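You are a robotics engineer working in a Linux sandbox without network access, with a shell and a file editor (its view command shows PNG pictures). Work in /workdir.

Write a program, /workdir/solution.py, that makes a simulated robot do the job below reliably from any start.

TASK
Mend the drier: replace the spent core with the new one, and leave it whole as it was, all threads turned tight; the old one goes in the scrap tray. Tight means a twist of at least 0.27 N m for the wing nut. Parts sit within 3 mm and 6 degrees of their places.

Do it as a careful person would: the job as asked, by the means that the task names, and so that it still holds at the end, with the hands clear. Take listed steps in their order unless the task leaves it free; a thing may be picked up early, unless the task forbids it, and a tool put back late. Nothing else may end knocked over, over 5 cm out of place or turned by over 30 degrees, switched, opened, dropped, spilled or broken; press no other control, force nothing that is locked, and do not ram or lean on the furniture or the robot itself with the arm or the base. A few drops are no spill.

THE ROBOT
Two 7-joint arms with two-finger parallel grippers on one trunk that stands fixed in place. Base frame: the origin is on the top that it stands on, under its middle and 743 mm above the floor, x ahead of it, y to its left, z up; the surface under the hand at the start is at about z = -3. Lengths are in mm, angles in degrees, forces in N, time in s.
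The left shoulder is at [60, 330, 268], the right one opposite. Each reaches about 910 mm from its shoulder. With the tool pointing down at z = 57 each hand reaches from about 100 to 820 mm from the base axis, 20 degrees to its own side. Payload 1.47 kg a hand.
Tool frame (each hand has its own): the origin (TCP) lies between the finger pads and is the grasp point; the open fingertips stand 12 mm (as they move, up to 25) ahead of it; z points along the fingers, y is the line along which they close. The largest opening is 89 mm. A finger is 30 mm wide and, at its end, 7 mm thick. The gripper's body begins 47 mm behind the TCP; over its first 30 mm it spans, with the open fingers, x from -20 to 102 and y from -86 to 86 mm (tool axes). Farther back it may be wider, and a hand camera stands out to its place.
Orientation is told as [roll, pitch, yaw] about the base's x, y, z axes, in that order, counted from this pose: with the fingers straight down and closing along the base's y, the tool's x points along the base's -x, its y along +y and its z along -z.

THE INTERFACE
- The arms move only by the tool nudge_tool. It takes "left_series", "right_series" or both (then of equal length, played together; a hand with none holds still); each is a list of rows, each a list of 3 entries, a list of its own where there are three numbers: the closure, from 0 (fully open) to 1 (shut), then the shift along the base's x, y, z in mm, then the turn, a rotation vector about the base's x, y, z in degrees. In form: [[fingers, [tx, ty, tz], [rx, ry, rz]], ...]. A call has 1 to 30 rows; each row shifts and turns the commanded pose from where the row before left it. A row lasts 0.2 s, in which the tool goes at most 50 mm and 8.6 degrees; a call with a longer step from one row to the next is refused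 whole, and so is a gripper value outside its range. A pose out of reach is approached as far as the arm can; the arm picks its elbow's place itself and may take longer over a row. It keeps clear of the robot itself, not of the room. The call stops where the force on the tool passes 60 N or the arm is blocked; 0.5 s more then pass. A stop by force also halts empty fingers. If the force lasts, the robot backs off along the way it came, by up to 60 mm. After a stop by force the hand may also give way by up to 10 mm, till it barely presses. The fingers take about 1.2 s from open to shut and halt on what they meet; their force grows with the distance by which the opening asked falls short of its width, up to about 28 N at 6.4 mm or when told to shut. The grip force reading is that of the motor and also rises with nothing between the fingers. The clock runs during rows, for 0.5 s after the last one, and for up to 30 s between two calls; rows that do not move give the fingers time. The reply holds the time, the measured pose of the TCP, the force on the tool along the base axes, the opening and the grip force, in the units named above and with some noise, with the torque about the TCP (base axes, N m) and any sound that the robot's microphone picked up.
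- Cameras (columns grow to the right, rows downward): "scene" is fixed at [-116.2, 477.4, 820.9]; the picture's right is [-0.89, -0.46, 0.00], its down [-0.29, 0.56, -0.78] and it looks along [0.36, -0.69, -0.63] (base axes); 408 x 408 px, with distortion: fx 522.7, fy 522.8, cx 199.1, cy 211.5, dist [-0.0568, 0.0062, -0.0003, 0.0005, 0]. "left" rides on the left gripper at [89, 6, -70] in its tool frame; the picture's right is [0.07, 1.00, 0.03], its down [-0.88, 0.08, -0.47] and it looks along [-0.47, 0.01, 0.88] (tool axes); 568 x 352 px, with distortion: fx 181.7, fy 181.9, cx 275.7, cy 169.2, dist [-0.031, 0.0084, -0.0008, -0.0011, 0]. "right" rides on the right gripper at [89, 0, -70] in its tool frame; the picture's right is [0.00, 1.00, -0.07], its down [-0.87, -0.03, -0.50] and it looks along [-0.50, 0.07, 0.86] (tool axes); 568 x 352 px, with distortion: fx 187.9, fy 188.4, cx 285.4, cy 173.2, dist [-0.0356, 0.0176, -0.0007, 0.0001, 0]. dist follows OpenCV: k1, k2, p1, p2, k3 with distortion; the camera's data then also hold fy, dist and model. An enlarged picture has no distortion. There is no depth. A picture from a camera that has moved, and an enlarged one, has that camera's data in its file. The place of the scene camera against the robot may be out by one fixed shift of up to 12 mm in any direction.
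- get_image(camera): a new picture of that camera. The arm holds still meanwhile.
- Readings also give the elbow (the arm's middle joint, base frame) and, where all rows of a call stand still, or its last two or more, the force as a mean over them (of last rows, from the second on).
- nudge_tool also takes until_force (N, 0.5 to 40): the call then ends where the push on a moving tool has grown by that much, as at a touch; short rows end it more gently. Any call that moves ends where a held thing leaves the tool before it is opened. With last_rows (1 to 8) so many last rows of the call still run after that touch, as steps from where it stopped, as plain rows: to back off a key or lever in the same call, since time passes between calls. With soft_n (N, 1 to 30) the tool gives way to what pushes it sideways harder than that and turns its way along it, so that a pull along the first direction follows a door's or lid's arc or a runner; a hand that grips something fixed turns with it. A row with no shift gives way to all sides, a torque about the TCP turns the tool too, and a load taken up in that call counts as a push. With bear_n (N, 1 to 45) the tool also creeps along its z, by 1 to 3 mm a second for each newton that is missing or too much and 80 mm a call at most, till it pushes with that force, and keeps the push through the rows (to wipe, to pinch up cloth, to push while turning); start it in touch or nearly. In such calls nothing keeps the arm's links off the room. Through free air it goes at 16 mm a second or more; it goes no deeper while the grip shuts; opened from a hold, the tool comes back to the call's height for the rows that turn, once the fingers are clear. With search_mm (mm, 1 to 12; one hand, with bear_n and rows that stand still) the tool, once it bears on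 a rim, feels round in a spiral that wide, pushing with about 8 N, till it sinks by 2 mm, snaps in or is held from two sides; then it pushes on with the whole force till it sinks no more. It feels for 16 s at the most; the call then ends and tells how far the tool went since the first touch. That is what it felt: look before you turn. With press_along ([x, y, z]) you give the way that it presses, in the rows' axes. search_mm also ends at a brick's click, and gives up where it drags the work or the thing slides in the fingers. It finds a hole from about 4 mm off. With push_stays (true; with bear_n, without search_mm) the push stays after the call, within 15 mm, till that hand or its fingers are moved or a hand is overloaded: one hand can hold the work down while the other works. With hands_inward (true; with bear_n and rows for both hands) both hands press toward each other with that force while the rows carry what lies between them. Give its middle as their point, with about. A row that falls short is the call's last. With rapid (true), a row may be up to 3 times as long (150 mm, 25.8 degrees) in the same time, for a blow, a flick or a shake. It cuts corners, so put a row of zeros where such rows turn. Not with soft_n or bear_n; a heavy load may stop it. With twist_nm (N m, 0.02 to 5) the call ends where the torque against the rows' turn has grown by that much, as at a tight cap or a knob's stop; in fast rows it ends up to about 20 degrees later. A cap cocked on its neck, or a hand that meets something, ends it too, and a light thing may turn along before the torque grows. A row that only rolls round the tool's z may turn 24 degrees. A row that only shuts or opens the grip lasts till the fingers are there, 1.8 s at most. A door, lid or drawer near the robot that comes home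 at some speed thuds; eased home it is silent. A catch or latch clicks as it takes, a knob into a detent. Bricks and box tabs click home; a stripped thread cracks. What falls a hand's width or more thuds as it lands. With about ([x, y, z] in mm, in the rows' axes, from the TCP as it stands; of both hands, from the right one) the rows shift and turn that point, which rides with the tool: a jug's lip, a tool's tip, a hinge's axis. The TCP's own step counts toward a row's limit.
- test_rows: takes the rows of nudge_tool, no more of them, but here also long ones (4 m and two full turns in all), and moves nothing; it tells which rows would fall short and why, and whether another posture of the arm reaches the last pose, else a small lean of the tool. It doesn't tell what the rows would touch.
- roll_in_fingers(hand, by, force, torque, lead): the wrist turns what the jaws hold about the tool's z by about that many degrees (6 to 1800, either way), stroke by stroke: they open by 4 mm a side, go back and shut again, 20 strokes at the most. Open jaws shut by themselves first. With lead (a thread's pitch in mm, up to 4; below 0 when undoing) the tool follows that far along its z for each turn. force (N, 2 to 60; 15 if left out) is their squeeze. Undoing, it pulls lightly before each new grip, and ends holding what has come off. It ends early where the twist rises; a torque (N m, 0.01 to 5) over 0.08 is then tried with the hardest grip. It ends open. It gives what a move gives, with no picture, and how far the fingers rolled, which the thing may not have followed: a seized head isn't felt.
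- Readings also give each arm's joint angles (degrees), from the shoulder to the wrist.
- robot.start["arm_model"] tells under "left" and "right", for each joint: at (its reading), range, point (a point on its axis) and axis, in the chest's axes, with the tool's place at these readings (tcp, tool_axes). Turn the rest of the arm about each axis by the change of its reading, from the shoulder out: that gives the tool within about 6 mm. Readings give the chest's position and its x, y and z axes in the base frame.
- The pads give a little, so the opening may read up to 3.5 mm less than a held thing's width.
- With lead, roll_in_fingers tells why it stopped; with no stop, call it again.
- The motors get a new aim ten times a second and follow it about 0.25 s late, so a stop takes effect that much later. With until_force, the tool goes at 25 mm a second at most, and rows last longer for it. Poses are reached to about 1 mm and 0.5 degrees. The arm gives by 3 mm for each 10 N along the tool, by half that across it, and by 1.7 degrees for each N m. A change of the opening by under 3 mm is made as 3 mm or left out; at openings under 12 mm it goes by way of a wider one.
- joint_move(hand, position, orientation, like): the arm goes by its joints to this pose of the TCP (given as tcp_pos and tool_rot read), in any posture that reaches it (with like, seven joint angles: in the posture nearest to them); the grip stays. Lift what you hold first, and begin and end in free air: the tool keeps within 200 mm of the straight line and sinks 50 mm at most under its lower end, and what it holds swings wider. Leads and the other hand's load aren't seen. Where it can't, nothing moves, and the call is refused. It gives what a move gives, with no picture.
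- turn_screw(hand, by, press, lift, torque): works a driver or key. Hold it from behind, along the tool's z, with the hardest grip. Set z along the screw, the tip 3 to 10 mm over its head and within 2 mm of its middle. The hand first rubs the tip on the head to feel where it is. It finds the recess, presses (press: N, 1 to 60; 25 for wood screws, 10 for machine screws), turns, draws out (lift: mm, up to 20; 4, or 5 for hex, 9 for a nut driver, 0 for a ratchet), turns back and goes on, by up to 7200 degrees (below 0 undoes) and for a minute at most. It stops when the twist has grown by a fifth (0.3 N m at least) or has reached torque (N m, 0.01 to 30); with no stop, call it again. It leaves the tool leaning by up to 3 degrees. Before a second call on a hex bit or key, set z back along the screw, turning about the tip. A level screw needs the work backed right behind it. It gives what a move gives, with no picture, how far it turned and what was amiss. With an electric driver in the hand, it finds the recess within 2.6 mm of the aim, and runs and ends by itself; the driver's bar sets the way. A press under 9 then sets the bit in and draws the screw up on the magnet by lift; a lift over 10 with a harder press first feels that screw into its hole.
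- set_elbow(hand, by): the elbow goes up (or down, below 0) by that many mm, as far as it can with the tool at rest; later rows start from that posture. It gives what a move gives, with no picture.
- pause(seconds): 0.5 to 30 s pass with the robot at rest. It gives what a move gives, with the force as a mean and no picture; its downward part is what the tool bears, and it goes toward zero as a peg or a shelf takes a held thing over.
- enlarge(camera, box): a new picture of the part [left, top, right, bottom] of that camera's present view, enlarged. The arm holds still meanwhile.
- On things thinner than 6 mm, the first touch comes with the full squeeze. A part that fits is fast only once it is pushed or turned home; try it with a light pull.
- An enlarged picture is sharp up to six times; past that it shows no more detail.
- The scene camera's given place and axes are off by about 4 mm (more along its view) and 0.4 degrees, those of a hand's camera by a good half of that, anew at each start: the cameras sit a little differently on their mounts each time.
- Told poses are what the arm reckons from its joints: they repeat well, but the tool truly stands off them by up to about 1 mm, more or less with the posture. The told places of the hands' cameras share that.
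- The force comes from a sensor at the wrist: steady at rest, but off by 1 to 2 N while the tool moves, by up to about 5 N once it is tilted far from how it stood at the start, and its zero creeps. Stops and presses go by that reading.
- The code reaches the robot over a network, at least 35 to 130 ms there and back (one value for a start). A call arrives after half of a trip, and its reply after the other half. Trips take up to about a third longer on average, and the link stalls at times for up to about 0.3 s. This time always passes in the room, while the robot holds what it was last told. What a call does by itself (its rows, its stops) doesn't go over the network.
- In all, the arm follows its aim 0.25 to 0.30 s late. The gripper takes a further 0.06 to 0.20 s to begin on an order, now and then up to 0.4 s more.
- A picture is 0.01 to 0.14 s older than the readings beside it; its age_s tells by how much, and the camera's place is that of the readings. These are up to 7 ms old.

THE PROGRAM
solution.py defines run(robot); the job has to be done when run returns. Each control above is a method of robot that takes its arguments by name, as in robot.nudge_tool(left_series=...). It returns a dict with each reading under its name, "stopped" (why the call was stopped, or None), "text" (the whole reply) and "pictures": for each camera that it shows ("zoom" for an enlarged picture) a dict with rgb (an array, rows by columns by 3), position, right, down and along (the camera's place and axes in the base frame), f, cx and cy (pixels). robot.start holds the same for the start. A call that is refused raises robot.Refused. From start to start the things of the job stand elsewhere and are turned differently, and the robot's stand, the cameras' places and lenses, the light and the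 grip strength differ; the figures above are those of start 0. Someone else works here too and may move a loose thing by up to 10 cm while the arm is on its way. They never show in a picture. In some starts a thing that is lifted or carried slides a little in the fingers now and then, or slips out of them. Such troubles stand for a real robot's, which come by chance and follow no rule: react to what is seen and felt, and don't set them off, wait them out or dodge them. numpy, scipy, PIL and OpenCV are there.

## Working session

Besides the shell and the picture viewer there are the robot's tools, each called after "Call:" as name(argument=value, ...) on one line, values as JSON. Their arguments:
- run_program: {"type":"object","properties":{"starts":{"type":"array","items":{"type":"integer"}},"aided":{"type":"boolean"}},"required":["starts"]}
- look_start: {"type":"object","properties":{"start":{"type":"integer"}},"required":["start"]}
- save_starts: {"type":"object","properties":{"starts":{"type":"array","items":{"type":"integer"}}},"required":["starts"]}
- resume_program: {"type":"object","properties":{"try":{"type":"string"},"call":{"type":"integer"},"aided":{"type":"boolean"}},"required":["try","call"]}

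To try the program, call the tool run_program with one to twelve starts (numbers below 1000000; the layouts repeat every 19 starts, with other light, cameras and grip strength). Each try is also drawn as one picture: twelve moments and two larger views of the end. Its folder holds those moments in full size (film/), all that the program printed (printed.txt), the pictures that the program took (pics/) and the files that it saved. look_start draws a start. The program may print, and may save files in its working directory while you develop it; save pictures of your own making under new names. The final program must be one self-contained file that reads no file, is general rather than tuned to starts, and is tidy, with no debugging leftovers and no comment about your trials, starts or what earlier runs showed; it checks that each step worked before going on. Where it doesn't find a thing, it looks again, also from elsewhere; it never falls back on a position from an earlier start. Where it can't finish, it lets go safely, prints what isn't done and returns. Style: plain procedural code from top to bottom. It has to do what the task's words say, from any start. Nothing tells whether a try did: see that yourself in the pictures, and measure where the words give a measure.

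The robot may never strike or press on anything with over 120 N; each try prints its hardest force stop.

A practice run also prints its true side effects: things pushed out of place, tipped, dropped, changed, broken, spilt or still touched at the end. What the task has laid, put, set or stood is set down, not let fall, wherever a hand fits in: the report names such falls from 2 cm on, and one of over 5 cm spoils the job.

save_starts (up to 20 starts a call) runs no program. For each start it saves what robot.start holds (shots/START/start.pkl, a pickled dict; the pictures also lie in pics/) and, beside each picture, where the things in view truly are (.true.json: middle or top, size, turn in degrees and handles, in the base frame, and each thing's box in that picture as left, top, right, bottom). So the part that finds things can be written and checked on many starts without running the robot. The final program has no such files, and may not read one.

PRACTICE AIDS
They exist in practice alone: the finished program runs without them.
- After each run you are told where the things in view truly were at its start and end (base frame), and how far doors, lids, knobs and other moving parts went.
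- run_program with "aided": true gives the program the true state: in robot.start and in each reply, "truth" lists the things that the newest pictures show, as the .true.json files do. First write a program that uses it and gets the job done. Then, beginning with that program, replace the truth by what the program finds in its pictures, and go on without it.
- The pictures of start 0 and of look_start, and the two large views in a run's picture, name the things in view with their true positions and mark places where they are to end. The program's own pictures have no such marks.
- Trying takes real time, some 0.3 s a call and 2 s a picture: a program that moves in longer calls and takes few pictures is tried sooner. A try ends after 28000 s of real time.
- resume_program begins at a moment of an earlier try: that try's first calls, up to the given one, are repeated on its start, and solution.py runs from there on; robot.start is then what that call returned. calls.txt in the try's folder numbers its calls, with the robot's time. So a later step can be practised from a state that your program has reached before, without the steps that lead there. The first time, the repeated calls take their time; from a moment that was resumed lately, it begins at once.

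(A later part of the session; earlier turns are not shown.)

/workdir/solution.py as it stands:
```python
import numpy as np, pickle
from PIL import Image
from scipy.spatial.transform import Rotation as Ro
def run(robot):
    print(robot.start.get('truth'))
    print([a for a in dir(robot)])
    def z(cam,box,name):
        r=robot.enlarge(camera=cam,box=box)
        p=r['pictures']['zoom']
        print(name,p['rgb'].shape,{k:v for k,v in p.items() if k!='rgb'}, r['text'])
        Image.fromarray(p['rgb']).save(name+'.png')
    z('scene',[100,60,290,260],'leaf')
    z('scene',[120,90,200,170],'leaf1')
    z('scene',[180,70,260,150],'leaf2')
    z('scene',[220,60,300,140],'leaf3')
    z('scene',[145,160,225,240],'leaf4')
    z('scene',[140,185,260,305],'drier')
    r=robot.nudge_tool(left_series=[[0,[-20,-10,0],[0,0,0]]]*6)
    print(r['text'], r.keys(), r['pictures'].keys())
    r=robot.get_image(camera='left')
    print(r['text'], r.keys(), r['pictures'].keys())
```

```bash
cd /workdir; ls -R runs/002_start5; head -c 2500 runs/002_start5/printed.txt; cat runs/002_start5/calls.txt; cat > mont.py <<'E'
import sys,numpy as np
from PIL import Image
def mont(files,out,cols=3,scale=1):
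    ims=[f if isinstance(f,Image.Image) else (Image.fromarray(f) if isinstance(f,np.ndarray) else Image.open(f).convert('RGB')) for f in files]
    w=max(i.width for i in ims);h=max(i.height for i in ims)
    rows=(len(ims)+cols-1)//cols
    M=Image.new('RGB',(w*cols,h*rows))
    for k,i in enumerate(ims): M.paste(i,((k%cols)*w,(k//cols)*h))
    if scale!=1: M=M.resize((int(M.width*scale),int(M.height*scale)),Image.LANCZOS)
    M.save(out)
if __name__=='__main__':
    mont(sys.argv[4:],sys.argv[1],int(sys.argv[2]),float(sys.argv[3]))
E
cd runs/002_start5; python3 ../../mont.py /tmp/m.png 3 1.2 $(find . -name 'leaf*.png' | sort) $(find . -name drier.png)
```

```text
runs/002_start5:
calls.txt
drier.png
film
film.png
leaf.png
leaf1.png
leaf2.png
leaf3.png
leaf4.png
pics
printed.txt
solution.py

runs/002_start5/film:
00_0s.png
01_0s.png
02_0s.png
03_0s.png
04_0s.png
05_0s.png
06_3s.png
07_3s.png
08_3s.png
09_3s.png
10_3s.png
11_3s.png

runs/002_start5/pics:
000_left.json
000_left.png
000_right.json
000_right.png
000_scene.json
000_scene.png
001_zoom.json
001_zoom.png
002_zoom.json
002_zoom.png
003_zoom.json
003_zoom.png
004_zoom.json
004_zoom.png
005_zoom.json
005_zoom.png
006_zoom.json
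006_zoom.png
008_left.json
008_left.png
[{'name': 'new core', 'centre': [121.0, -25.0, 34.0], 'size': [52.0, 52.0, 85.0], 'yaw': 81.0, 'tilt': 0, 'foot_top_z': [-9.0, 76.0]}, {'name': 'drier shell', 'centre': [278.0, -36.0, 106.0], 'size': [149.0, 72.0, 145.0], 'yaw': -86.0, 'tilt': 0, 'foot_top_z': [34.0, 179.0]}, {'name': 'wing nut', 'centre': [274.0, 25.0, 166.0], 'size': [41.0, 17.0, 25.0], 'yaw': -102.0, 'tilt': 0, 'foot_top_z': [154.0, 179.0]}, {'name': 'wing nut', 'centre': [282.0, -98.0, 166.0], 'size': [41.0, 17.0, 25.0], 'yaw': 42.0, 'tilt': 0, 'foot_top_z': [153.0, 178.0]}, {'name': 'scrap tray', 'top': [304.0, 218.0, -5.0], 'size': [137.0, 131.0], 'yaw': -71.0}, {'name': 'leaflet', 'centre': [534.0, -202.0, 126.0], 'size': [428.0, 196.0, 270.0], 'yaw': -76.0, 'tilt': 0, 'foot_top_z': [-9.0, 261.0]}, {'name': 'scrap tray', 'centre': [304.0, 218.0, 9.0], 'size': [149.0, 144.0, 36.0], 'yaw': -71.0, 'tilt': 0, 'foot_top_z': [-9.0, 27.0]}]
['Refused', '__class__', '__copy__', '__deepcopy__', '__delattr__', '__dict__', '__dir__', '__doc__', '__eq__', '__firstlineno__', '__format__', '__ge__', '__getattr__', '__getattribute__', '__getstate__', '__gt__', '__hash__', '__init__', '__init_subclass__', '__le__', '__lt__', '__module__', '__ne__', '__new__', '__reduce__', '__reduce_ex__', '__repr__', '__setattr__', '__sizeof__', '__static_attributes__', '__str__', '__subclasshook__', '__weakref__', '_answer', '_n', 'start']
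leaf (408, 408, 3) {'position': array([-386.5,  314.2,  884.2]), 'right': array([-0.4919, -0.8707,  0.    ]), 'down': array([-0.59  ,  0.3333, -0.7354]), 'along': array([ 0.6403, -0.3617, -0.6777]), 'f': 1030.0, 'cx': 227.4, 'cy': 295.2, 'age_s': 0.089} 2.03 times; it has an f, cx and cy of its own
leaf1 (408, 408, 3) {'position': array([-386.5,  314.2,  884.2]), 'right': array([-0.4919, -0.8707,  0.    ]), 'down': array([-0.59  ,  0.3333, -0.7354]), 'along': array([ 0.6403, -0.3617, -0.6777]), 'f': 2571.3, 'cx': 440.2, 'cy': 582.5, 'age_s': 0.089} 5.07 times; it has an f, cx and cy of its own
leaf2 (408, 408, 3) {'position': array([-386.5,  314.2,  884.2]), 'right': array([-0.4919, -0.8707,  0.    ]), 'down': array([-0.59  ,  0.3333, -0.7354]), 'along': array([ 0.6403, -0.3617, -0.6777]), 'f': 2573.9, 'cx': 134.9, 'cy': 684.5, 'age_s': 0.033} 5.07 times; it has an f, cx and cy of its own
leaf3 (408, 408, 3) {'position': array([-386.5,  314.2,  884.2]), 'right': array([-0.4919, -0.8707,  0.    ]), 'down': array([-0.59  ,  0.3333, -0.7354]), 'along': array([ 0.6403, -0.3617, -0.1 0.1 s enlarge
2 0.3 s enlarge
3 0.5 s enlarge
4 0.7 s enlarge
5 0.9 s enlarge
6 1.1 s enlarge
7 3.1 s nudge_tool
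8 3.2 s get_image
```

View /tmp/m.png

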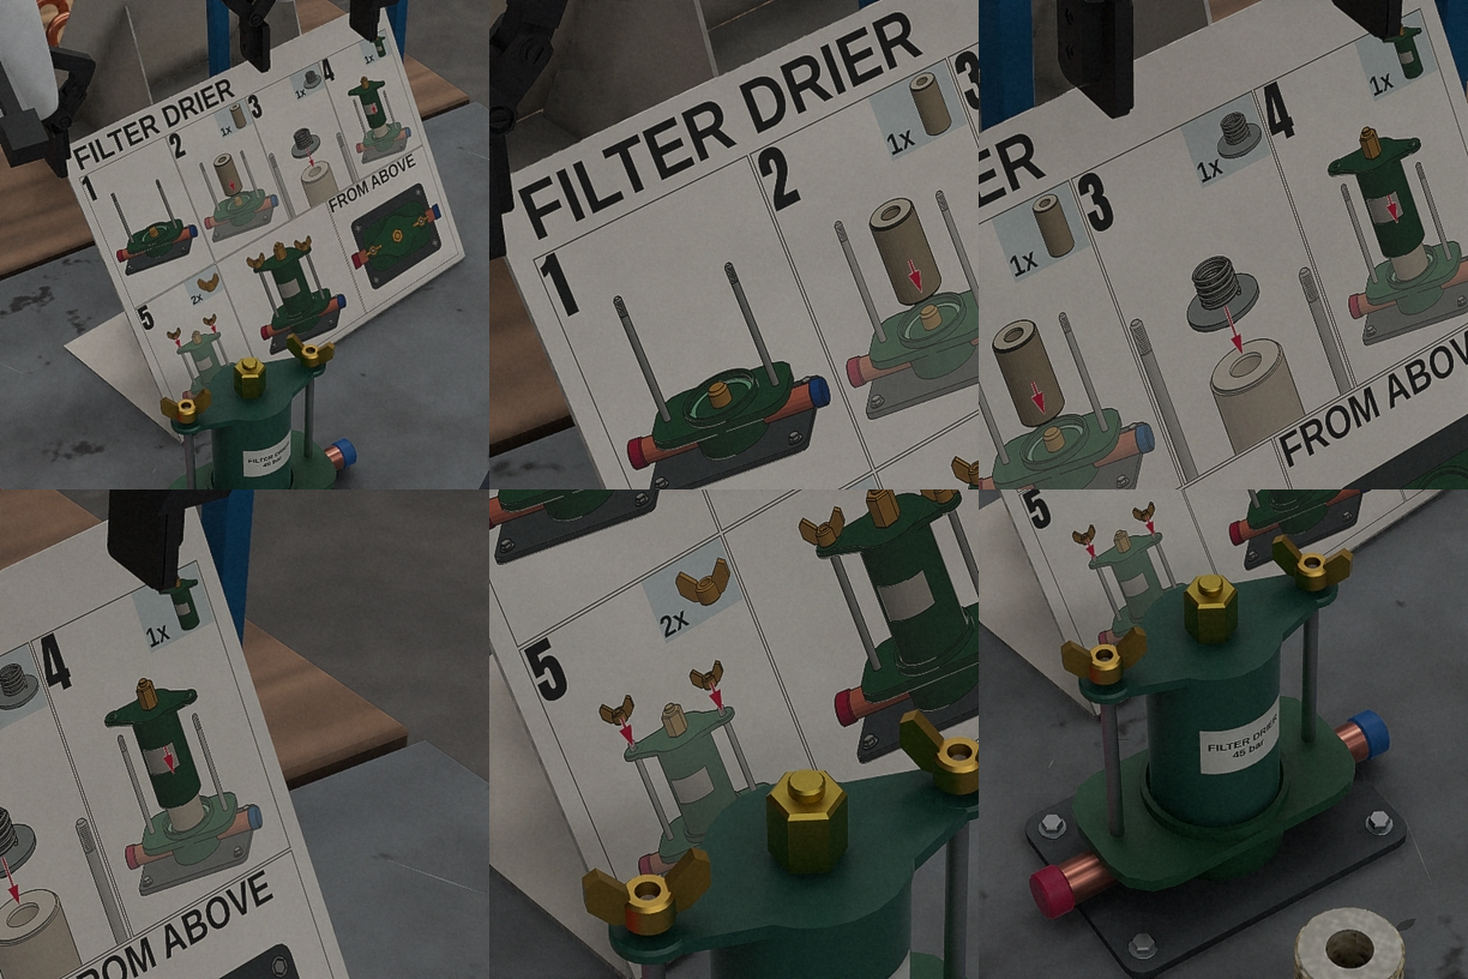

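```bash
mkdir -p /workdir/dev; cd /workdir; cat > dev/xlib.py <<'E'
import numpy as np, pickle, cv2
from PIL import Image
from scipy.spatial.transform import Rotation as Ro
R0=np.diag([-1.,1,-1])
S={}
def init(robot):
    S['robot']=robot; S['r']=robot.start; S['n']=0
    if 'left_tcp_pos' not in robot.start: S['r']=robot.pause(seconds=0.5)
    S['grip']={h:(1.0 if S['r'][h+'_grasp_force']>5 else max(0,1-S['r'][h+'_gripper_width']/89)) for h in('left','right')}
def pos(h): return np.array(S['r'][h+'_tcp_pos'],float)
def rot(h): return Ro.from_euler('xyz',S['r'][h+'_tool_rot'],degrees=True).as_matrix()@R0
def yaw(h): return S['r'][h+'_tool_rot'][2]
def show(h,tag=''):
    r=S['r']
    extra=[l for l in r['text'].split('\n') if not l.startswith(('left_','right_','chest','clock'))]
    print(tag,'t',r['clock'],r[h+'_tcp_pos'],r[h+'_tool_rot'],'F',r[h+'_contact_force'],'T',r[h+'_ft_torque'],'w',r[h+'_gripper_width'],r[h+'_grasp_force'],'j7',r[h+'_joint angles'][6],r['stopped'],extra)
def call(name,**k):
    r=getattr(S['robot'],name)(**k)
    if 'left_tcp_pos' in r: S['r']=r
    return r
def rows(h,rs,**k):
    rs=[[float(a),[float(x) for x in b],[float(x) for x in c]] for a,b,c in rs]
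    for i in range(0,len(rs),30):
        r=call('nudge_tool',**{h+'_series':rs[i:i+30]},**k)
        if r['stopped']: break
    S['grip'][h]=rs[-1][0]
    return r
def move(h,d,turn=(0,0,0),w=None,step=40,astep=8,**k):
    d=np.array(d,float);turn=np.array(turn,float)
    n=int(max(1,np.ceil(np.linalg.norm(d)/step),np.ceil(np.linalg.norm(turn)/astep)))
    g=S['grip'][h] if w is None else 1-w/89
    return rows(h,[[g,d/n,turn/n]]*n,**k)
def goto(h,p,y=None,w=None,**k):
    t=0 if y is None else (y-yaw(h)+180)%360-180
    return move(h,np.array(p)-pos(h),(0,0,t),w,**k)
def grip(h,w): return rows(h,[[1-w/89,[0,0,0],[0,0,0]]])
def proj(c,P):
    P=np.atleast_2d(P)-c['position']
    x=P@c['right']/(P@c['along']);y=P@c['down']/(P@c['along'])
    if 'dist' in c:
        k1,k2,p1,p2,k3=c['dist'];r2=x*x+y*y;g=1+k1*r2+k2*r2*r2
        x,y=x*g+2*p1*x*y+p2*(r2+2*x*x),y*g+p1*(r2+2*y*y)+2*p2*x*y
    return np.c_[c['cx']+c['f']*x,c['cy']+c.get('fy',c['f'])*y]
def save(r,key,name):
    p=dict(r['pictures'][key]);p['truth']=r.get('truth');p['state']={k:v for k,v in S['r'].items() if k not in('pictures','truth')}
    pickle.dump(p,open(name+'.pkl','wb'));Image.fromarray(p['rgb']).save(name+'.png');return p
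def snap(h,name): return save(call('get_image',camera=h),h,name)
def zoom(h,c,P,half,name):
    u=proj(c,P)[0];d=(np.array(P)-c['position'])@c['along'];H,W=c['rgb'].shape[:2]
    hh=min(max(half*c['f']/d,H/12),H/2);hw=hh*W/H
    u=np.clip(u,[hw,hh],[W-hw,H-hh])
    return save(call('enlarge',camera=h,box=[int(u[0]-hw),int(u[1]-hh),int(u[0]+hw),int(u[1]+hh)]),'zoom',name)
def things(t,name): return [x for x in t if x['name']==name and 'centre' in x]
E
cat > dev/e1.py <<'E'
def run(robot):
    init(robot); T=robot.start['truth']; sh=things(T,'drier shell')[0]; c=np.array(sh['centre']); top=sh['foot_top_z'][1]
    nuts=sorted(things(T,'wing nut'),key=lambda n:-n['centre'][1])
    goto('right',[330,-400,420]); show('right')
    h='left'
    for w in (70,50,30,10,0,89):
        grip(h,w); show(h,'grip%d'%w); snap(h,'g%d'%w)
    for y in (0,90,180,270):
        goto(h,[c[0],c[1],top+70],y); show(h,'view')
        p=snap(h,'v%d'%y); zoom(h,p,[c[0],c[1],top-20],90 if y%180 else 60,'z%d'%y)
    goto(h,pos(h),180);goto(h,pos(h),90);goto(h,pos(h),0)
    n=nuts[0]; q=np.array(n['centre'])
    goto(h,[q[0],q[1],top+40],n['yaw']+90); show(h)
    p=snap(h,'n0'); zoom(h,p,q,20,'nz0')
    goto(h,[q[0],q[1],top+40],n['yaw']+180); show(h)
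    p=snap(h,'n1'); zoom(h,p,q,20,'nz1')
    goto(h,[q[0]-60,q[1],top+25],n['yaw']+90); show(h)
    p=snap(h,'n2'); zoom(h,p,q,20,'nz2')
    goto(h,[q[0]+89,q[1],top+40],0); show(h)
    p=snap(h,'n3'); zoom(h,p,q,20,'nz3')
E
cat dev/xlib.py dev/e1.py > solution.py
```

```text
(no output)
```

Call:
run_program(starts=[0], aided=true)

```text
start 0: the program ran to its end; ended at 43 s after 40 calls; force stops 0; side effects: none; picture: runs/003_start0/film.png
truly, at the start (base frame, mm): new core middle [240.0, -201.0, 40.0], turned 95.0 degrees; drier shell middle [255.0, -23.0, 113.0], turned -87.0 degrees; wing nut middle [252.0, 40.0, 174.0], turned -100.0 degrees; wing nut middle [259.0, -85.0, 173.0], turned -148.0 degrees; scrap tray top [348.0, 160.0, 1.0], turned -83.0 degrees; leaflet middle [592.0, -225.0, 129.0], turned -90.0 degrees; scrap tray middle [348.0, 160.0, 14.0], turned -83.0 degrees
truly, at the end (base frame, mm): new core middle [240.0, -201.0, 40.0], turned 95.0 degrees; drier shell middle [255.0, -23.0, 113.0], turned -87.0 degrees; wing nut middle [252.0, 40.0, 174.0], turned -100.0 degrees; wing nut middle [259.0, -85.0, 173.0], turned -148.0 degrees; scrap tray top [348.0, 160.0, 1.0], turned -83.0 degrees; scrap tray middle [348.0, 160.0, 14.0], turned -83.0 degrees; leaflet middle [592.0, -225.0, 129.0], turned -90.0 degrees
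T [0.01, -0.02, 0.0] w 69.9 0.1 j7 -143.3 None ["left joints allow a turn about the tool's z of: [40.0, -360.0]"]
grip50 t 4.2 [366.4, 138.4, 414.6] [0.0, -0.1, 0.0] F [-0.1, 0.1, -0.1] T [-0.02, -0.01, 0.0] w 49.9 0.0 j7 -143.3 None ["left joints allow a turn about the tool's z of: [40.0, -360.0]"]
grip30 t 5.6 [366.4, 138.4, 414.6] [0.0, -0.1, 0.0] F [0.0, 0.0, 0.0] T [0.0, 0.01, 0.0] w 29.9 0.0 j7 -143.3 None ["left joints allow a turn about the tool's z of: [40.0, -360.0]"]
grip10 t 7.0 [366.4, 138.4, 414.6] [0.0, -0.1, 0.0] F [-0.1, 0.2, 0.0] T [-0.03, -0.01, 0.0] w 9.9 0.0 j7 -143.3 None ["left joints allow a turn about the tool's z of: [40.0, -360.0]"]
grip0 t 8.4 [366.4, 138.4, 414.5] [0.0, -0.1, 0.0] F [-0.2, 0.1, 0.2] T [-0.02, -0.02, 0.0] w 0.0 22.3 j7 -143.3 None ["left joints allow a turn about the tool's z of: [40.0, -360.0]"]
grip89 t 10.6 [366.4, 138.4, 414.5] [0.0, -0.1, 0.0] F [-0.1, -0.1, 0.1] T [0.01, -0.01, 0.0] w 88.9 0.0 j7 -143.2 None ["left joints allow a turn about the tool's z of: [40.0, -360.0]"]
view t 13.0 [254.4, -23.0, 256.6] [0.0, -0.1, 0.0] F [-0.1, 0.1, 0.5] T [-0.02, 0.0, 0.0] w 88.9 0.0 j7 -119.7 None ["left joints allow a turn about the tool's z of: [60.0, -330.0]"]
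view t 16.4 [255.5, -23.1, 257.1] [0.0, 0.0, 90.1] F [-0.1, -0.3, 0.1] T [0.05, 0.0, 0.0] w 88.9 0.1 j7 -31.8 None ["left joints allow a turn about the tool's z of: [150.0, -240.0]"]
view t 19.9 [255.7, -23.0, 257.5] [0.2, -0.1, 179.8] F [0.0, 0.3, 0.2] T [-0.04, 0.01, -0.01] w 88.9 0.1 j7 55.2 None ["left joints allow a turn about the tool's z of: [240.0, -150.0]"]
view t 23.4 [253.8, -23.4, 256.5] [-0.2, -0.2, -89.7] F [0.1, 0.0, 0.1] T [0.0, 0.01, -0.01] w 88.9 0.1 j7 143.3 None ["left joints allow a turn about the tool's z of: [330.0, -60.0]"]
 t 34.0 [252.5, 39.7, 226.9] [-0.1, 0.0, -9.8] F [0.1, 0.2, 0.0] T [-0.03, 0.01, 0.01] w 88.9 0.0 j7 -133.1 None ["left joints allow a turn about the tool's z of: [50.0, -350.0]"]
 t 37.5 [252.1, 39.8, 227.0] [0.1, 0.1, 80.2] F [-0.3, 0.3, 0.4] T [-0.04, -0.05, 0.0] w 88.9 0.0 j7 -48.6 None ["left joints allow a turn about the tool's z of: [140.0, -260.0]"]
 t 41.0 [192.1, 40.1, 212.9] [-0.1, -0.3, -10.1] F [-0.1, -0.2, 0.3] T [0.03, 0.0, 0.01] w 88.9 0.2 j7 -125.9 None ["left joints allow a turn about the tool's z of: [110.0, -350.0]"]
 t 43.1 [341.3, 39.4, 226.8] [-0.1, -0.2, -0.3] F [0.0, 0.0, 0.0] T [-0.01, 0.01, 0.0] w 88.9 0.1 j7 -132.9 None ["left joints allow a turn about the tool's z of: [40.0, -310.0]"]
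```

```bash
cd /workdir/runs/003_start0; python3 ../../mont.py /tmp/m.png 3 1 g50.png g10.png v0.png z0.png z90.png z180.png nz0.png nz1.png nz2.png nz3.png n0.png n3.png
```

```text
(no output)
```

View /tmp/m.png

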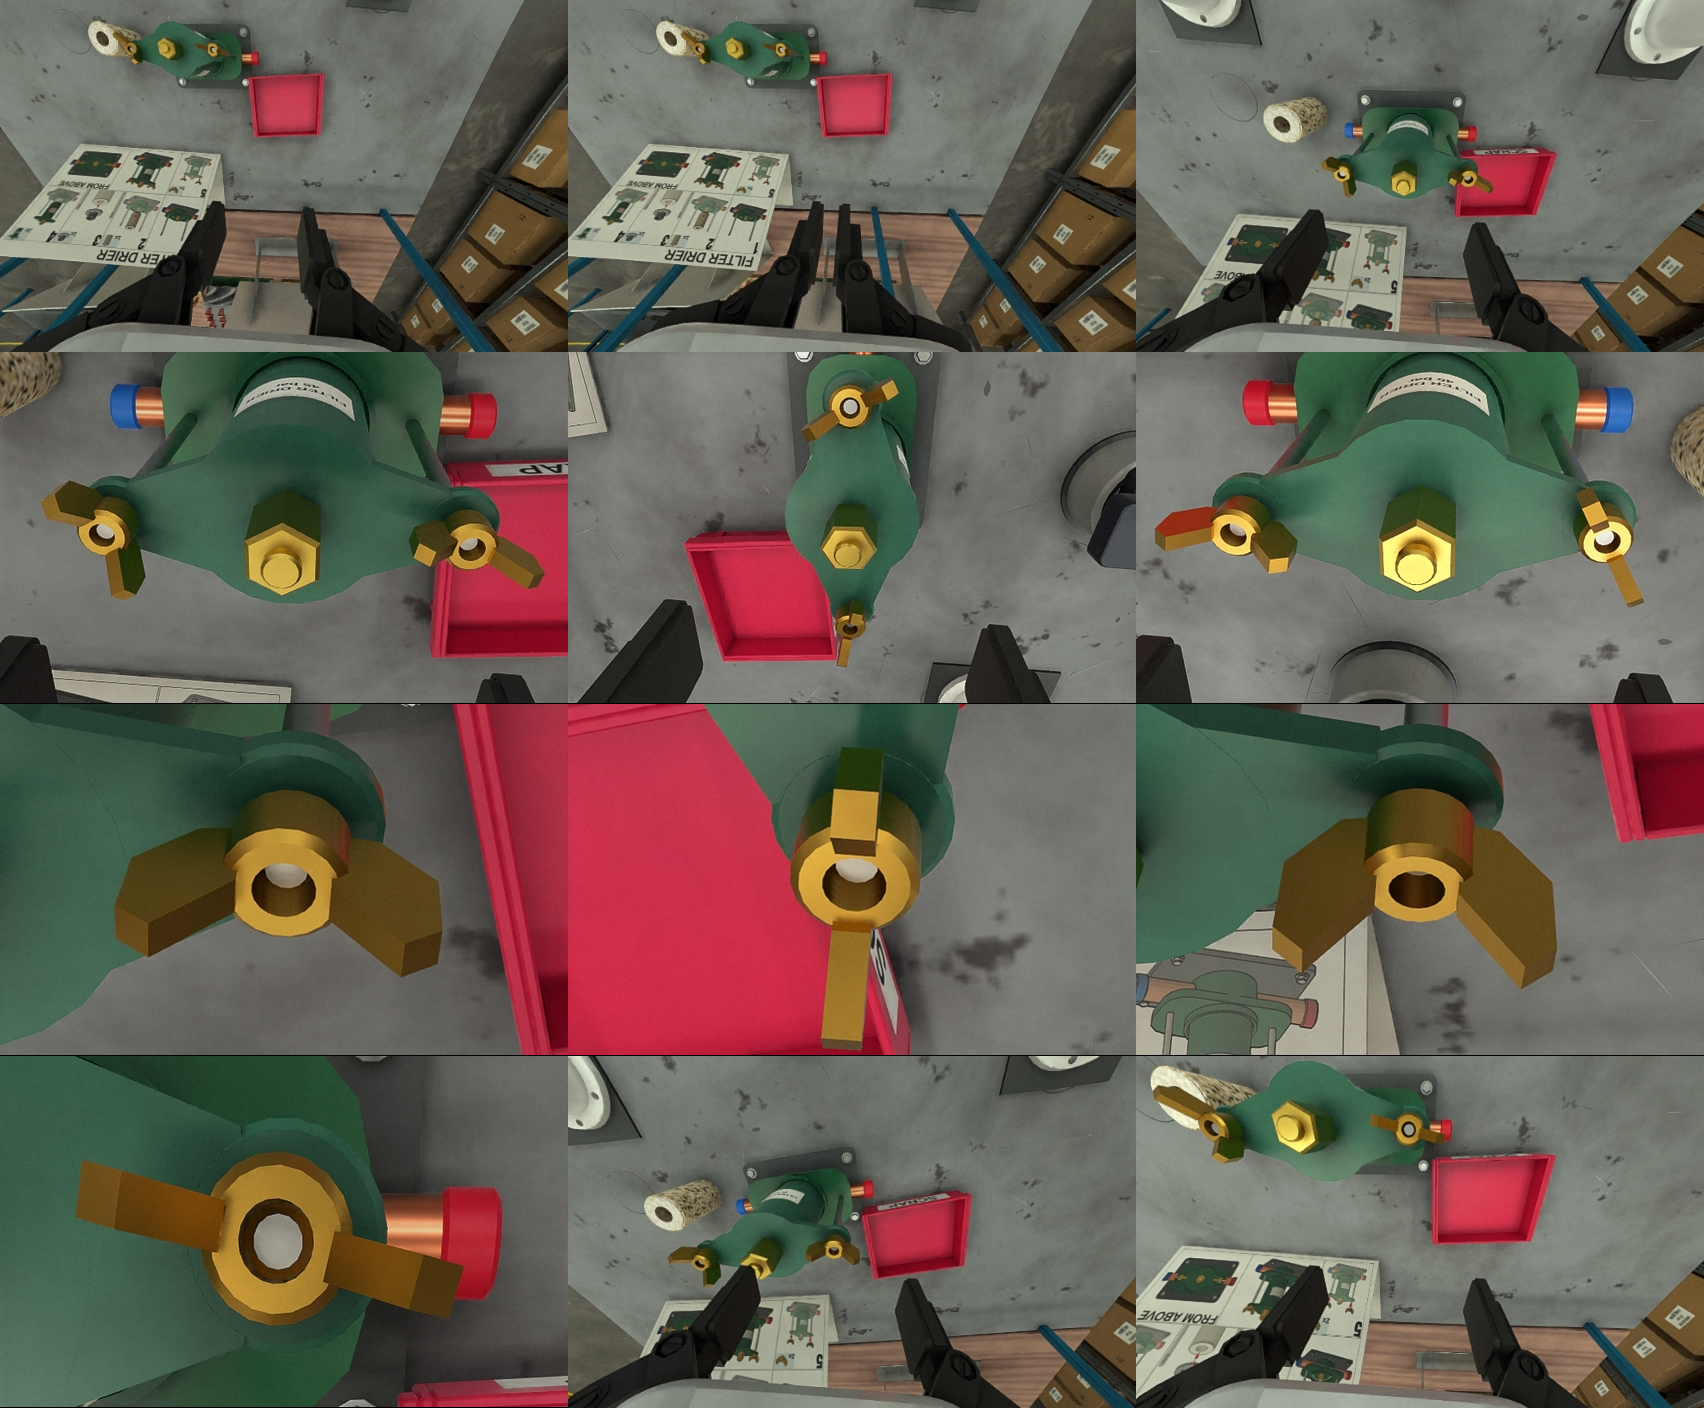

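```bash
cd /workdir; cat > dev/e2.py <<'E'
def run(robot):
    init(robot); T=robot.start['truth']; sh=things(T,'drier shell')[0]; c=np.array(sh['centre']); top=sh['foot_top_z'][1]
    nuts=sorted(things(T,'wing nut'),key=lambda n:-n['centre'][1])
    h='left'
    n=nuts[0]; q=np.array(n['centre'])
    # side camera
    r=call('joint_move',hand='right',position=[150,-130,170],orientation=[0,-35,65]); show('right')
    goto(h,[q[0],q[1],top+40],n['yaw']+180,w=30); show(h)
    goto(h,[q[0],q[1],n['foot_top_z'][0]+14.5+25],n['yaw']+180); show(h)
    p=snap('right','s0'); zoom('right',p,q,25,'sz0')
    grip(h,0); show(h,'grip')
    pl=snap(h,'n0'); zoom(h,pl,q,20,'nz0'); zoom('right',p,q,25,'sz1')
    for k in range(4):
        for i in range(3):
            try:
                rows(h,[[1,[0,0,1.5*20/360],[0,0,20]]]*3)
            except robot.Refused as e:
                print('refused',e); rows(h,[[1,[0,0,1.5*7.5/360],[0,0,7.5]]]*8)
            show(h,'turn')
        z=zoom('right',p,q,25,'sz%d'%(k+2)); print(things(z['truth'],'wing nut'))
        grip(h,60); show(h,'open')
        rows(h,[[1-60/89,[0,0,0],[0,0,-22.5]]]*8); show(h,'back')
        grip(h,0); show(h,'grip')
    call('roll_in_fingers',hand=h,by=-360,lead=-1.5); show(h,'roll')
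    z=zoom('right',p,q,25,'sz6'); print(things(z['truth'],'wing nut'))
E
cat dev/xlib.py dev/e2.py > solution.py
```

```text
(no output)
```

Call:
run_program(starts=[0], aided=true)

```text
start 0: the program ran to its end; ended at 78 s after 39 calls; force stops 0; side effects: the hand isn't clear of svc nut0; svc nut0 was turned back after it was tightened; picture: runs/004_start0/film.png
truly, at the start (base frame, mm): new core middle [240.0, -201.0, 40.0], turned 95.0 degrees; drier shell middle [255.0, -23.0, 113.0], turned -87.0 degrees; wing nut middle [252.0, 40.0, 174.0], turned -100.0 degrees; wing nut middle [259.0, -85.0, 173.0], turned -148.0 degrees; scrap tray top [348.0, 160.0, 1.0], turned -83.0 degrees; leaflet middle [592.0, -225.0, 129.0], turned -90.0 degrees; scrap tray middle [348.0, 160.0, 14.0], turned -83.0 degrees
truly, at the end (base frame, mm): new core middle [240.0, -201.0, 40.0], turned 95.0 degrees; drier shell middle [255.0, -23.0, 113.0], turned -87.0 degrees; wing nut middle [252.0, 40.0, 178.0], turned 80.0 degrees; wing nut middle [259.0, -85.0, 173.0], turned -148.0 degrees; scrap tray top [348.0, 160.0, 1.0], turned -83.0 degrees; scrap tray middle [348.0, 160.0, 14.0], turned -83.0 degrees; leaflet middle [592.0, -225.0, 129.0], turned -90.0 degrees
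ut', 'centre': [259.0, -85.0, 173.0], 'size': [42.0, 17.0, 26.0], 'yaw': -148.0, 'tilt': 0, 'foot_top_z': [160.0, 186.0]}]
open t 34.1 [252.3, 39.3, 203.5] [0.0, -0.2, -100.3] F [0.3, 0.1, 0.1] T [-0.02, 0.05, 0.0] w 60.3 0.0 j7 116.5 None ["left joints allow a turn about the tool's z of: [320.0, -80.0]"]
back t 36.3 [252.8, 39.7, 203.1] [-0.2, -0.1, 79.7] F [0.2, 0.1, 0.1] T [-0.02, 0.05, 0.0] w 60.3 0.1 j7 -48.6 None ["left joints allow a turn about the tool's z of: [140.0, -260.0]"]
grip t 38.3 [252.3, 39.9, 202.6] [-0.1, -0.1, 79.9] F [-1.8, 0.4, 0.5] T [0.0, 0.08, 0.01] w 5.2 26.6 j7 -48.5 None ["left joints allow a turn about the tool's z of: [140.0, -260.0]"]
turn t 39.5 [251.6, 39.8, 202.7] [0.0, -0.2, 140.0] F [-2.2, 2.6, 0.0] T [0.01, -0.03, 0.02] w 5.2 26.7 j7 7.7 None ["left joints allow a turn about the tool's z of: [200.0, -200.0]"]
turn t 40.7 [251.6, 39.3, 203.0] [0.1, -0.2, -160.2] F [-3.9, -1.4, -0.2] T [0.02, 0.02, -0.01] w 5.2 26.8 j7 62.6 None ["left joints allow a turn about the tool's z of: [260.0, -140.0]"]
turn t 41.9 [252.0, 38.9, 203.3] [0.0, -0.3, -100.3] F [-2.4, -1.5, 0.1] T [0.05, 0.01, -0.01] w 5.2 26.1 j7 116.6 None ["left joints allow a turn about the tool's z of: [320.0, -80.0]"]
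[{'name': 'wing nut', 'centre': [252.0, 40.0, 177.0], 'size': [42.0, 17.0, 26.0], 'yaw': -100.0, 'tilt': 0, 'foot_top_z': [164.0, 190.0]}, {'name': 'wing nut', 'centre': [259.0, -85.0, 173.0], 'size': [42.0, 17.0, 26.0], 'yaw': -148.0, 'tilt': 0, 'foot_top_z': [160.0, 186.0]}]
open t 43.7 [252.0, 39.8, 203.5] [0.0, -0.2, -100.0] F [-0.1, -0.3, 0.2] T [0.05, -0.01, 0.0] w 60.1 0.1 j7 116.8 None ["left joints allow a turn about the tool's z of: [320.0, -80.0]"]
back t 45.9 [252.5, 39.3, 204.1] [-0.2, 0.0, 79.6] F [-0.1, 0.1, 0.1] T [-0.01, -0.02, 0.0] w 60.1 0.0 j7 -48.6 None ["left joints allow a turn about the tool's z of: [140.0, -260.0]"]
grip t 47.7 [252.1, 39.5, 203.8] [-0.1, 0.0, 79.7] F [-2.3, 0.3, 0.4] T [0.01, 0.04, 0.0] w 5.2 27.0 j7 -48.6 None ["left joints allow a turn about the tool's z of: [140.0, -260.0]"]
roll t 78.2 [251.9, 39.3, 205.1] [0.0, -0.1, -100.3] F [0.1, -0.1, 0.3] T [0.01, 0.01, 0.0] w 12.7 0.2 j7 116.9 None ['fingers rolled: -360.0', 'strokes: 3']
[{'name': 'wing nut', 'centre': [252.0, 40.0, 178.0], 'size': [42.0, 17.0, 26.0], 'yaw': 80.0, 'tilt': 0, 'foot_top_z': [165.0, 191.0]}, {'name': 'wing nut', 'centre': [259.0, -85.0, 173.0], 'size': [42.0, 17.0, 26.0], 'yaw': -148.0, 'tilt': 0, 'foot_top_z': [160.0, 186.0]}]
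```

```bash
cd /workdir/runs/004_start0; sed 's/\["left joints.*"\]//' printed.txt; python3 ../../mont.py /tmp/m.png 3 1 s0.png sz0.png sz1.png nz0.png sz2.png sz5.png sz6.png
```

```text
 t 3.5 [150.4, -130.2, 169.7] [-0.1, -35.1, 65.0] F [-0.1, 0.2, 0.0] T [-0.03, 0.0, -0.02] w 88.9 0.1 j7 -54.4 None []
 t 6.1 [252.2, 40.8, 226.7] [0.3, -0.3, 80.2] F [0.0, -0.1, 0.3] T [0.01, 0.0, 0.0] w 29.6 0.0 j7 -48.9 None 
 t 7.1 [252.4, 39.8, 199.9] [0.3, -0.2, 80.0] F [-0.1, -0.1, 0.0] T [0.02, -0.01, 0.0] w 29.6 0.0 j7 -48.9 None 
grip t 8.9 [252.2, 39.7, 200.4] [0.2, -0.2, 80.0] F [-0.4, -0.2, 0.0] T [0.01, -0.02, 0.0] w 5.2 26.5 j7 -48.9 None 
turn t 10.7 [251.9, 39.6, 200.6] [0.1, -0.1, 139.9] F [-0.6, -0.2, -0.2] T [-0.04, 0.0, 0.0] w 5.2 26.6 j7 7.1 None 
turn t 12.1 [251.8, 39.4, 200.8] [0.1, -0.2, -159.9] F [-3.0, -0.8, 1.1] T [0.06, 0.03, -0.02] w 5.2 26.7 j7 62.5 None 
turn t 13.2 [251.9, 39.3, 201.2] [0.0, -0.2, -99.9] F [-3.4, -1.5, 0.7] T [-0.03, 0.02, -0.03] w 5.2 27.0 j7 116.5 None 
[{'name': 'wing nut', 'centre': [252.0, 40.0, 175.0], 'size': [42.0, 17.0, 26.0], 'yaw': 80.0, 'tilt': 0, 'foot_top_z': [162.0, 188.0]}, {'name': 'wing nut', 'centre': [259.0, -85.0, 173.0], 'size': [42.0, 17.0, 26.0], 'yaw': -148.0, 'tilt': 0, 'foot_top_z': [160.0, 186.0]}]
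open t 15.1 [252.2, 39.6, 201.0] [-0.1, -0.2, -100.0] F [-0.2, 0.0, 0.0] T [0.0, -0.03, 0.0] w 60.1 0.1 j7 116.3 None 
back t 17.3 [252.5, 40.0, 201.3] [0.0, 0.0, 79.5] F [-0.3, 0.2, 0.5] T [-0.02, -0.04, -0.01] w 60.1 0.1 j7 -49.3 None 
grip t 19.1 [252.2, 40.0, 201.1] [-0.1, -0.1, 79.8] F [0.4, -0.1, 0.1] T [-0.01, -0.01, -0.01] w 5.2 27.0 j7 -48.9 None 
turn t 20.3 [251.6, 39.9, 201.2] [0.0, 0.0, 139.8] F [-0.7, -0.4, 0.1] T [0.01, 0.01, 0.01] w 5.2 27.4 j7 7.2 None 
turn t 21.5 [251.5, 39.4, 201.4] [0.2, -0.1, -160.4] F [-2.0, -2.8, 0.2] T [-0.01, 0.03, -0.01] w 5.2 26.6 j7 62.2 None 
turn t 22.7 [252.0, 39.2, 201.5] [0.1, -0.2, -100.4] F [-3.5, -3.0, 0.0] T [0.04, -0.14, -0.02] w 5.2 26.5 j7 116.3 None 
[{'name': 'wing nut', 'centre': [252.0, 40.0, 176.0], 'size': [42.0, 17.0, 26.0], 'yaw': -100.0, 'tilt': 0, 'foot_top_z': [163.0, 189.0]}, {'name': 'wing nut', 'centre': [259.0, -85.0, 173.0], 'size': [42.0, 17.0, 26.0], 'yaw': -148.0, 'tilt': 0, 'foot_top_z': [160.0, 186.0]}]
open t 24.5 [252.3, 39.6, 202.5] [0.1, -0.2, -100.0] F [-0.1, -0.2, 0.3] T [0.02, -0.01, 0.0] w 60.1 0.1 j7 116.5 None 
back t 26.7 [252.6, 39.8, 202.1] [-0.1, -0.1, 79.7] F [-0.3, -0.3, 0.0] T [0.04, -0.04, 0.0] w 60.1 0.1 j7 -48.8 None 
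grip t 28.5 [252.0, 39.9, 202.0] [-0.1, -0.1, 79.6] F [-1.8, -0.1, -0.1] T [0.06, 0.03, 0.0] w 5.2 26.9 j7 -48.9 None 
turn t 29.7 [251.8, 39.8, 202.2] [0.0, -0.1, 139.8] F [-3.0, -1.4, 0.2] T [0.02, 0.02, -0.02] w 5.2 26.8 j7 7.3 None 
turn t 31.0 [251.7, 39.6, 202.4] [0.1, -0.1, -159.9] F [-3.1, -0.9, 0.1] T [-0.01, 0.11, -0.01] w 5.2 27.3 j7 62.8 None 
turn t 32.2 [252.0, 39.3, 202.6] [0.0, -0.2, -99.9] F [-2.9, -2.1, 0.1] T [-0.01, 0.01, -0.02] w 5.2 26.7 j7 116.8 None 
[{'name': 'wing nut', 'centre': [252.0, 40.0, 176.0], 'size': [42.0, 17.0, 26.0], 'yaw': 80.0, 'tilt': 0, 'foot_top_z': [163.0, 189.0]}, {'name': 'wing nut', 'centre': [259.0, -85.0, 173.0], 'size': [42.0, 17.0, 26.0], 'yaw': -148.0, 'tilt': 0, 'foot_top_z': [160.0, 186.0]}]
open t 34.1 [252.3, 39.3, 203.5] [0.0, -0.2, -100.3] F [0.3, 0.1, 0.1] T [-0.02, 0.05, 0.0] w 60.3 0.0 j7 116.5 None 
back t 36.3 [252.8, 39.7, 203.1] [-0.2, -0.1, 79.7] F [0.2, 0.1, 0.1] T [-0.02, 0.05, 0.0] w 60.3 0.1 j7 -48.6 None 
grip t 38.3 [252.3, 39.9, 202.6] [-0.1, -0.1, 79.9] F [-1.8, 0.4, 0.5] T [0.0, 0.08, 0.01] w 5.2 26.6 j7 -48.5 None 
turn t 39.5 [251.6, 39.8, 202.7] [0.0, -0.2, 140.0] F [-2.2, 2.6, 0.0] T [0.01, -0.03, 0.02] w 5.2 26.7 j7 7.7 None 
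turn t 40.7 [251.6, 39.3, 203.0] [0.1, -0.2, -160.2] F [-3.9, -1.4, -0.2] T [0.02, 0.02, -0.01] w 5.2 26.8 j7 62.6 None 
turn t 41.9 [252.0, 38.9, 203.3] [0.0, -0.3, -100.3] F [-2.4, -1.5, 0.1] T [0.05, 0.01, -0.01] w 5.2 26.1 j7 116.6 None 
[{'name': 'wing nut', 'centre': [252.0, 40.0, 177.0], 'size': [42.0, 17.0, 26.0], 'yaw': -100.0, 'tilt': 0, 'foot_top_z': [164.0, 190.0]}, {'name': 'wing nut', 'centre': [259.0, -85.0, 173.0], 'size': [42.0, 17.0, 26.0], 'yaw': -148.0, 'tilt': 0, 'foot_top_z': [160.0, 186.0]}]
open t 43.7 [252.0, 39.8, 203.5] [0.0, -0.2, -100.0] F [-0.1, -0.3, 0.2] T [0.05, -0.01, 0.0] w 60.1 0.1 j7 116.8 None 
back t 45.9 [252.5, 39.3, 204.1] [-0.2, 0.0, 79.6] F [-0.1, 0.1, 0.1] T [-0.01, -0.02, 0.0] w 60.1 0.0 j7 -48.6 None 
grip t 47.7 [252.1, 39.5, 203.8] [-0.1, 0.0, 79.7] F [-2.3, 0.3, 0.4] T [0.01, 0.04, 0.0] w 5.2 27.0 j7 -48.6 None 
roll t 78.2 [251.9, 39.3, 205.1] [0.0, -0.1, -100.3] F [0.1, -0.1, 0.3] T [0.01, 0.01, 0.0] w 12.7 0.2 j7 116.9 None ['fingers rolled: -360.0', 'strokes: 3']
[{'name': 'wing nut', 'centre': [252.0, 40.0, 178.0], 'size': [42.0, 17.0, 26.0], 'yaw': 80.0, 'tilt': 0, 'foot_top_z': [165.0, 191.0]}, {'name': 'wing nut', 'centre': [259.0, -85.0, 173.0], 'size': [42.0, 17.0, 26.0], 'yaw': -148.0, 'tilt': 0, 'foot_top_z': [160.0, 186.0]}]
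```

View /tmp/m.png

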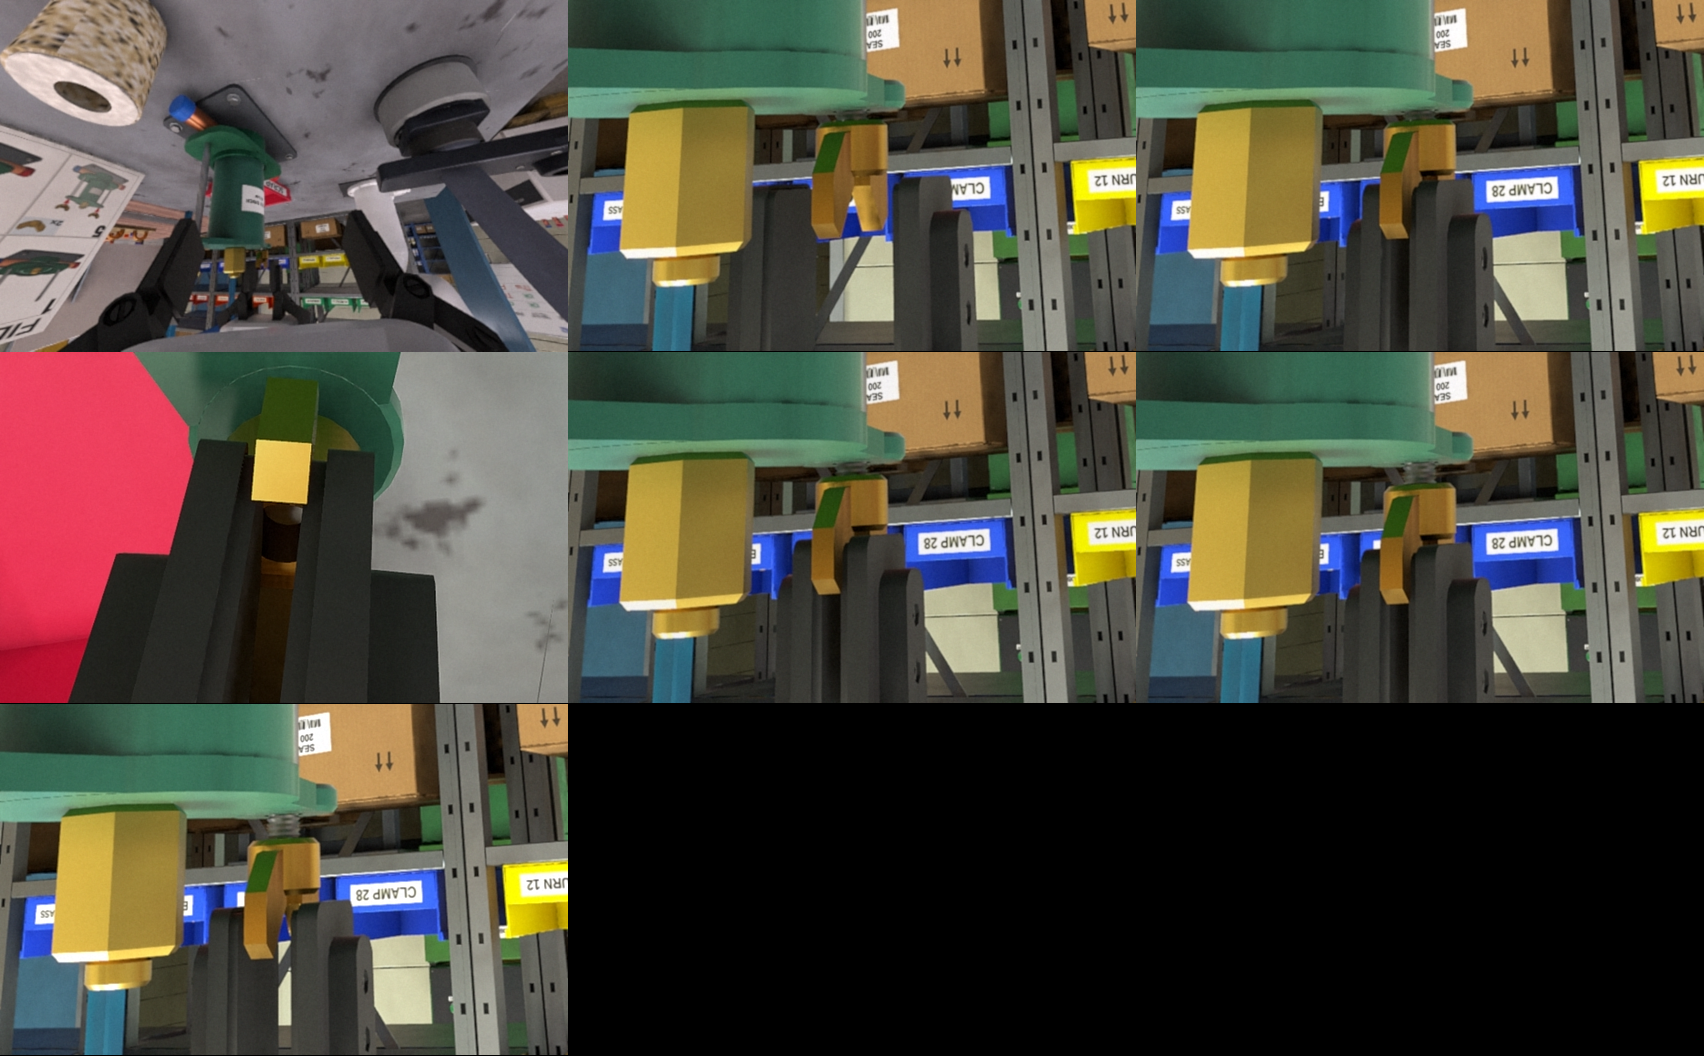

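```bash
cd /workdir; sed -i "s/('left_','right_','chest','clock')/('left','right','chest','clock')/" dev/xlib.py; cat > dev/e3.py <<'E'
def yawto(h,p,y,w=None):
    cur=(yaw(h)+45)%360-45
    move(h,np.array(p)-pos(h),(0,0,y-cur),w)
def run(robot):
    init(robot); T=robot.start['truth']; sh=things(T,'drier shell')[0]; c=np.array(sh['centre']); top=sh['foot_top_z'][1]
    nuts=sorted(things(T,'wing nut'),key=lambda n:-n['centre'][1])
    h='left'; zt=-3
    goto('right',[330,-400,420])
    for j,(n,spot) in enumerate(zip(nuts,[(190,150),(150,70)])):
        q=np.array(n['centre']); y0=n['yaw']%180
        yawto(h,[q[0],q[1],top+60],y0,w=30)
        goto(h,[q[0],q[1],n['foot_top_z'][0]+14.5+25],y0)
        for k in range(20):
            grip(h,0)
            rows(h,[[1,[0,0,1.5*22.5/360],[0,0,22.5]]]*8); show(h,'turn')
            rows(h,[[1,[0,0,2],[0,0,0]],[1,[0,0,0],[0,0,0]],[1,[0,0,0],[0,0,0]]]); show(h,'pull')
            if S['r'][h+'_contact_force'][2]>-1.5:
                rows(h,[[1,[0,0,1.5],[0,0,0]],[1,[0,0,0],[0,0,0]],[1,[0,0,0],[0,0,0]]]); show(h,'pull2')
                if S['r'][h+'_contact_force'][2]>-1.5: break
                rows(h,[[1,[0,0,-1.5],[0,0,0]]])
            o=1-52/89
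            rows(h,[[1,[0,0,-2],[0,0,0]],[o,[0,0,0],[0,0,0]]]+[[o,[0,0,0],[0,0,-22.5]]]*8)
        move(h,[0,0,12],step=4); show(h,'off')
        p=snap(h,'off%d'%j); z=zoom(h,p,pos(h)-[0,0,35],25,'offz%d'%j); print(things(z['truth'],'wing nut'))
        move(h,[0,0,40]); yawto(h,[*spot,pos(h)[2]],0); goto(h,[*spot,zt+50]); 
        move(h,[0,0,-20],step=2,until_force=3); show(h,'down')
        grip(h,30); move(h,[0,0,30]); p=snap(h,'nt%d'%j); z=zoom(h,p,[*spot,10],25,'ntz%d'%j); print(things(z['truth'],'wing nut'))
        goto(h,[*spot,top+70])
    yawto(h,[c[0],c[1],top+70],sh['yaw']+90,w=45)
    p=snap(h,'s0'); zoom(h,p,[c[0],c[1],top-20],50,'sz0')
    goto(h,[c[0],c[1],top-25+25]); grip(h,0); show(h,'hex')
    p=snap(h,'s1')
    for i in range(4): move(h,[0,0,4],step=2); show(h,'lift')
    move(h,[0,0,150],step=8); show(h,'lift'); p=snap(h,'s2'); print(p['truth'])
    goto(h,[400,-20,pos(h)[2]]); goto(h,[400,-20,top-43+10]); move(h,[0,0,-20],step=2,until_force=6); show(h,'down')
    grip(h,45); goto(h,[400,-20,top+50])
    for y in (0,90,180):
        yawto(h,[c[0],c[1],top+30],y); show(h,'view')
        p=snap(h,'v%d'%y); zoom(h,p,[c[0],c[1],top-45],40,'z%d'%y); print(p['truth'])
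E
cat dev/xlib.py dev/e3.py > solution.py
```

```text
(no output)
```

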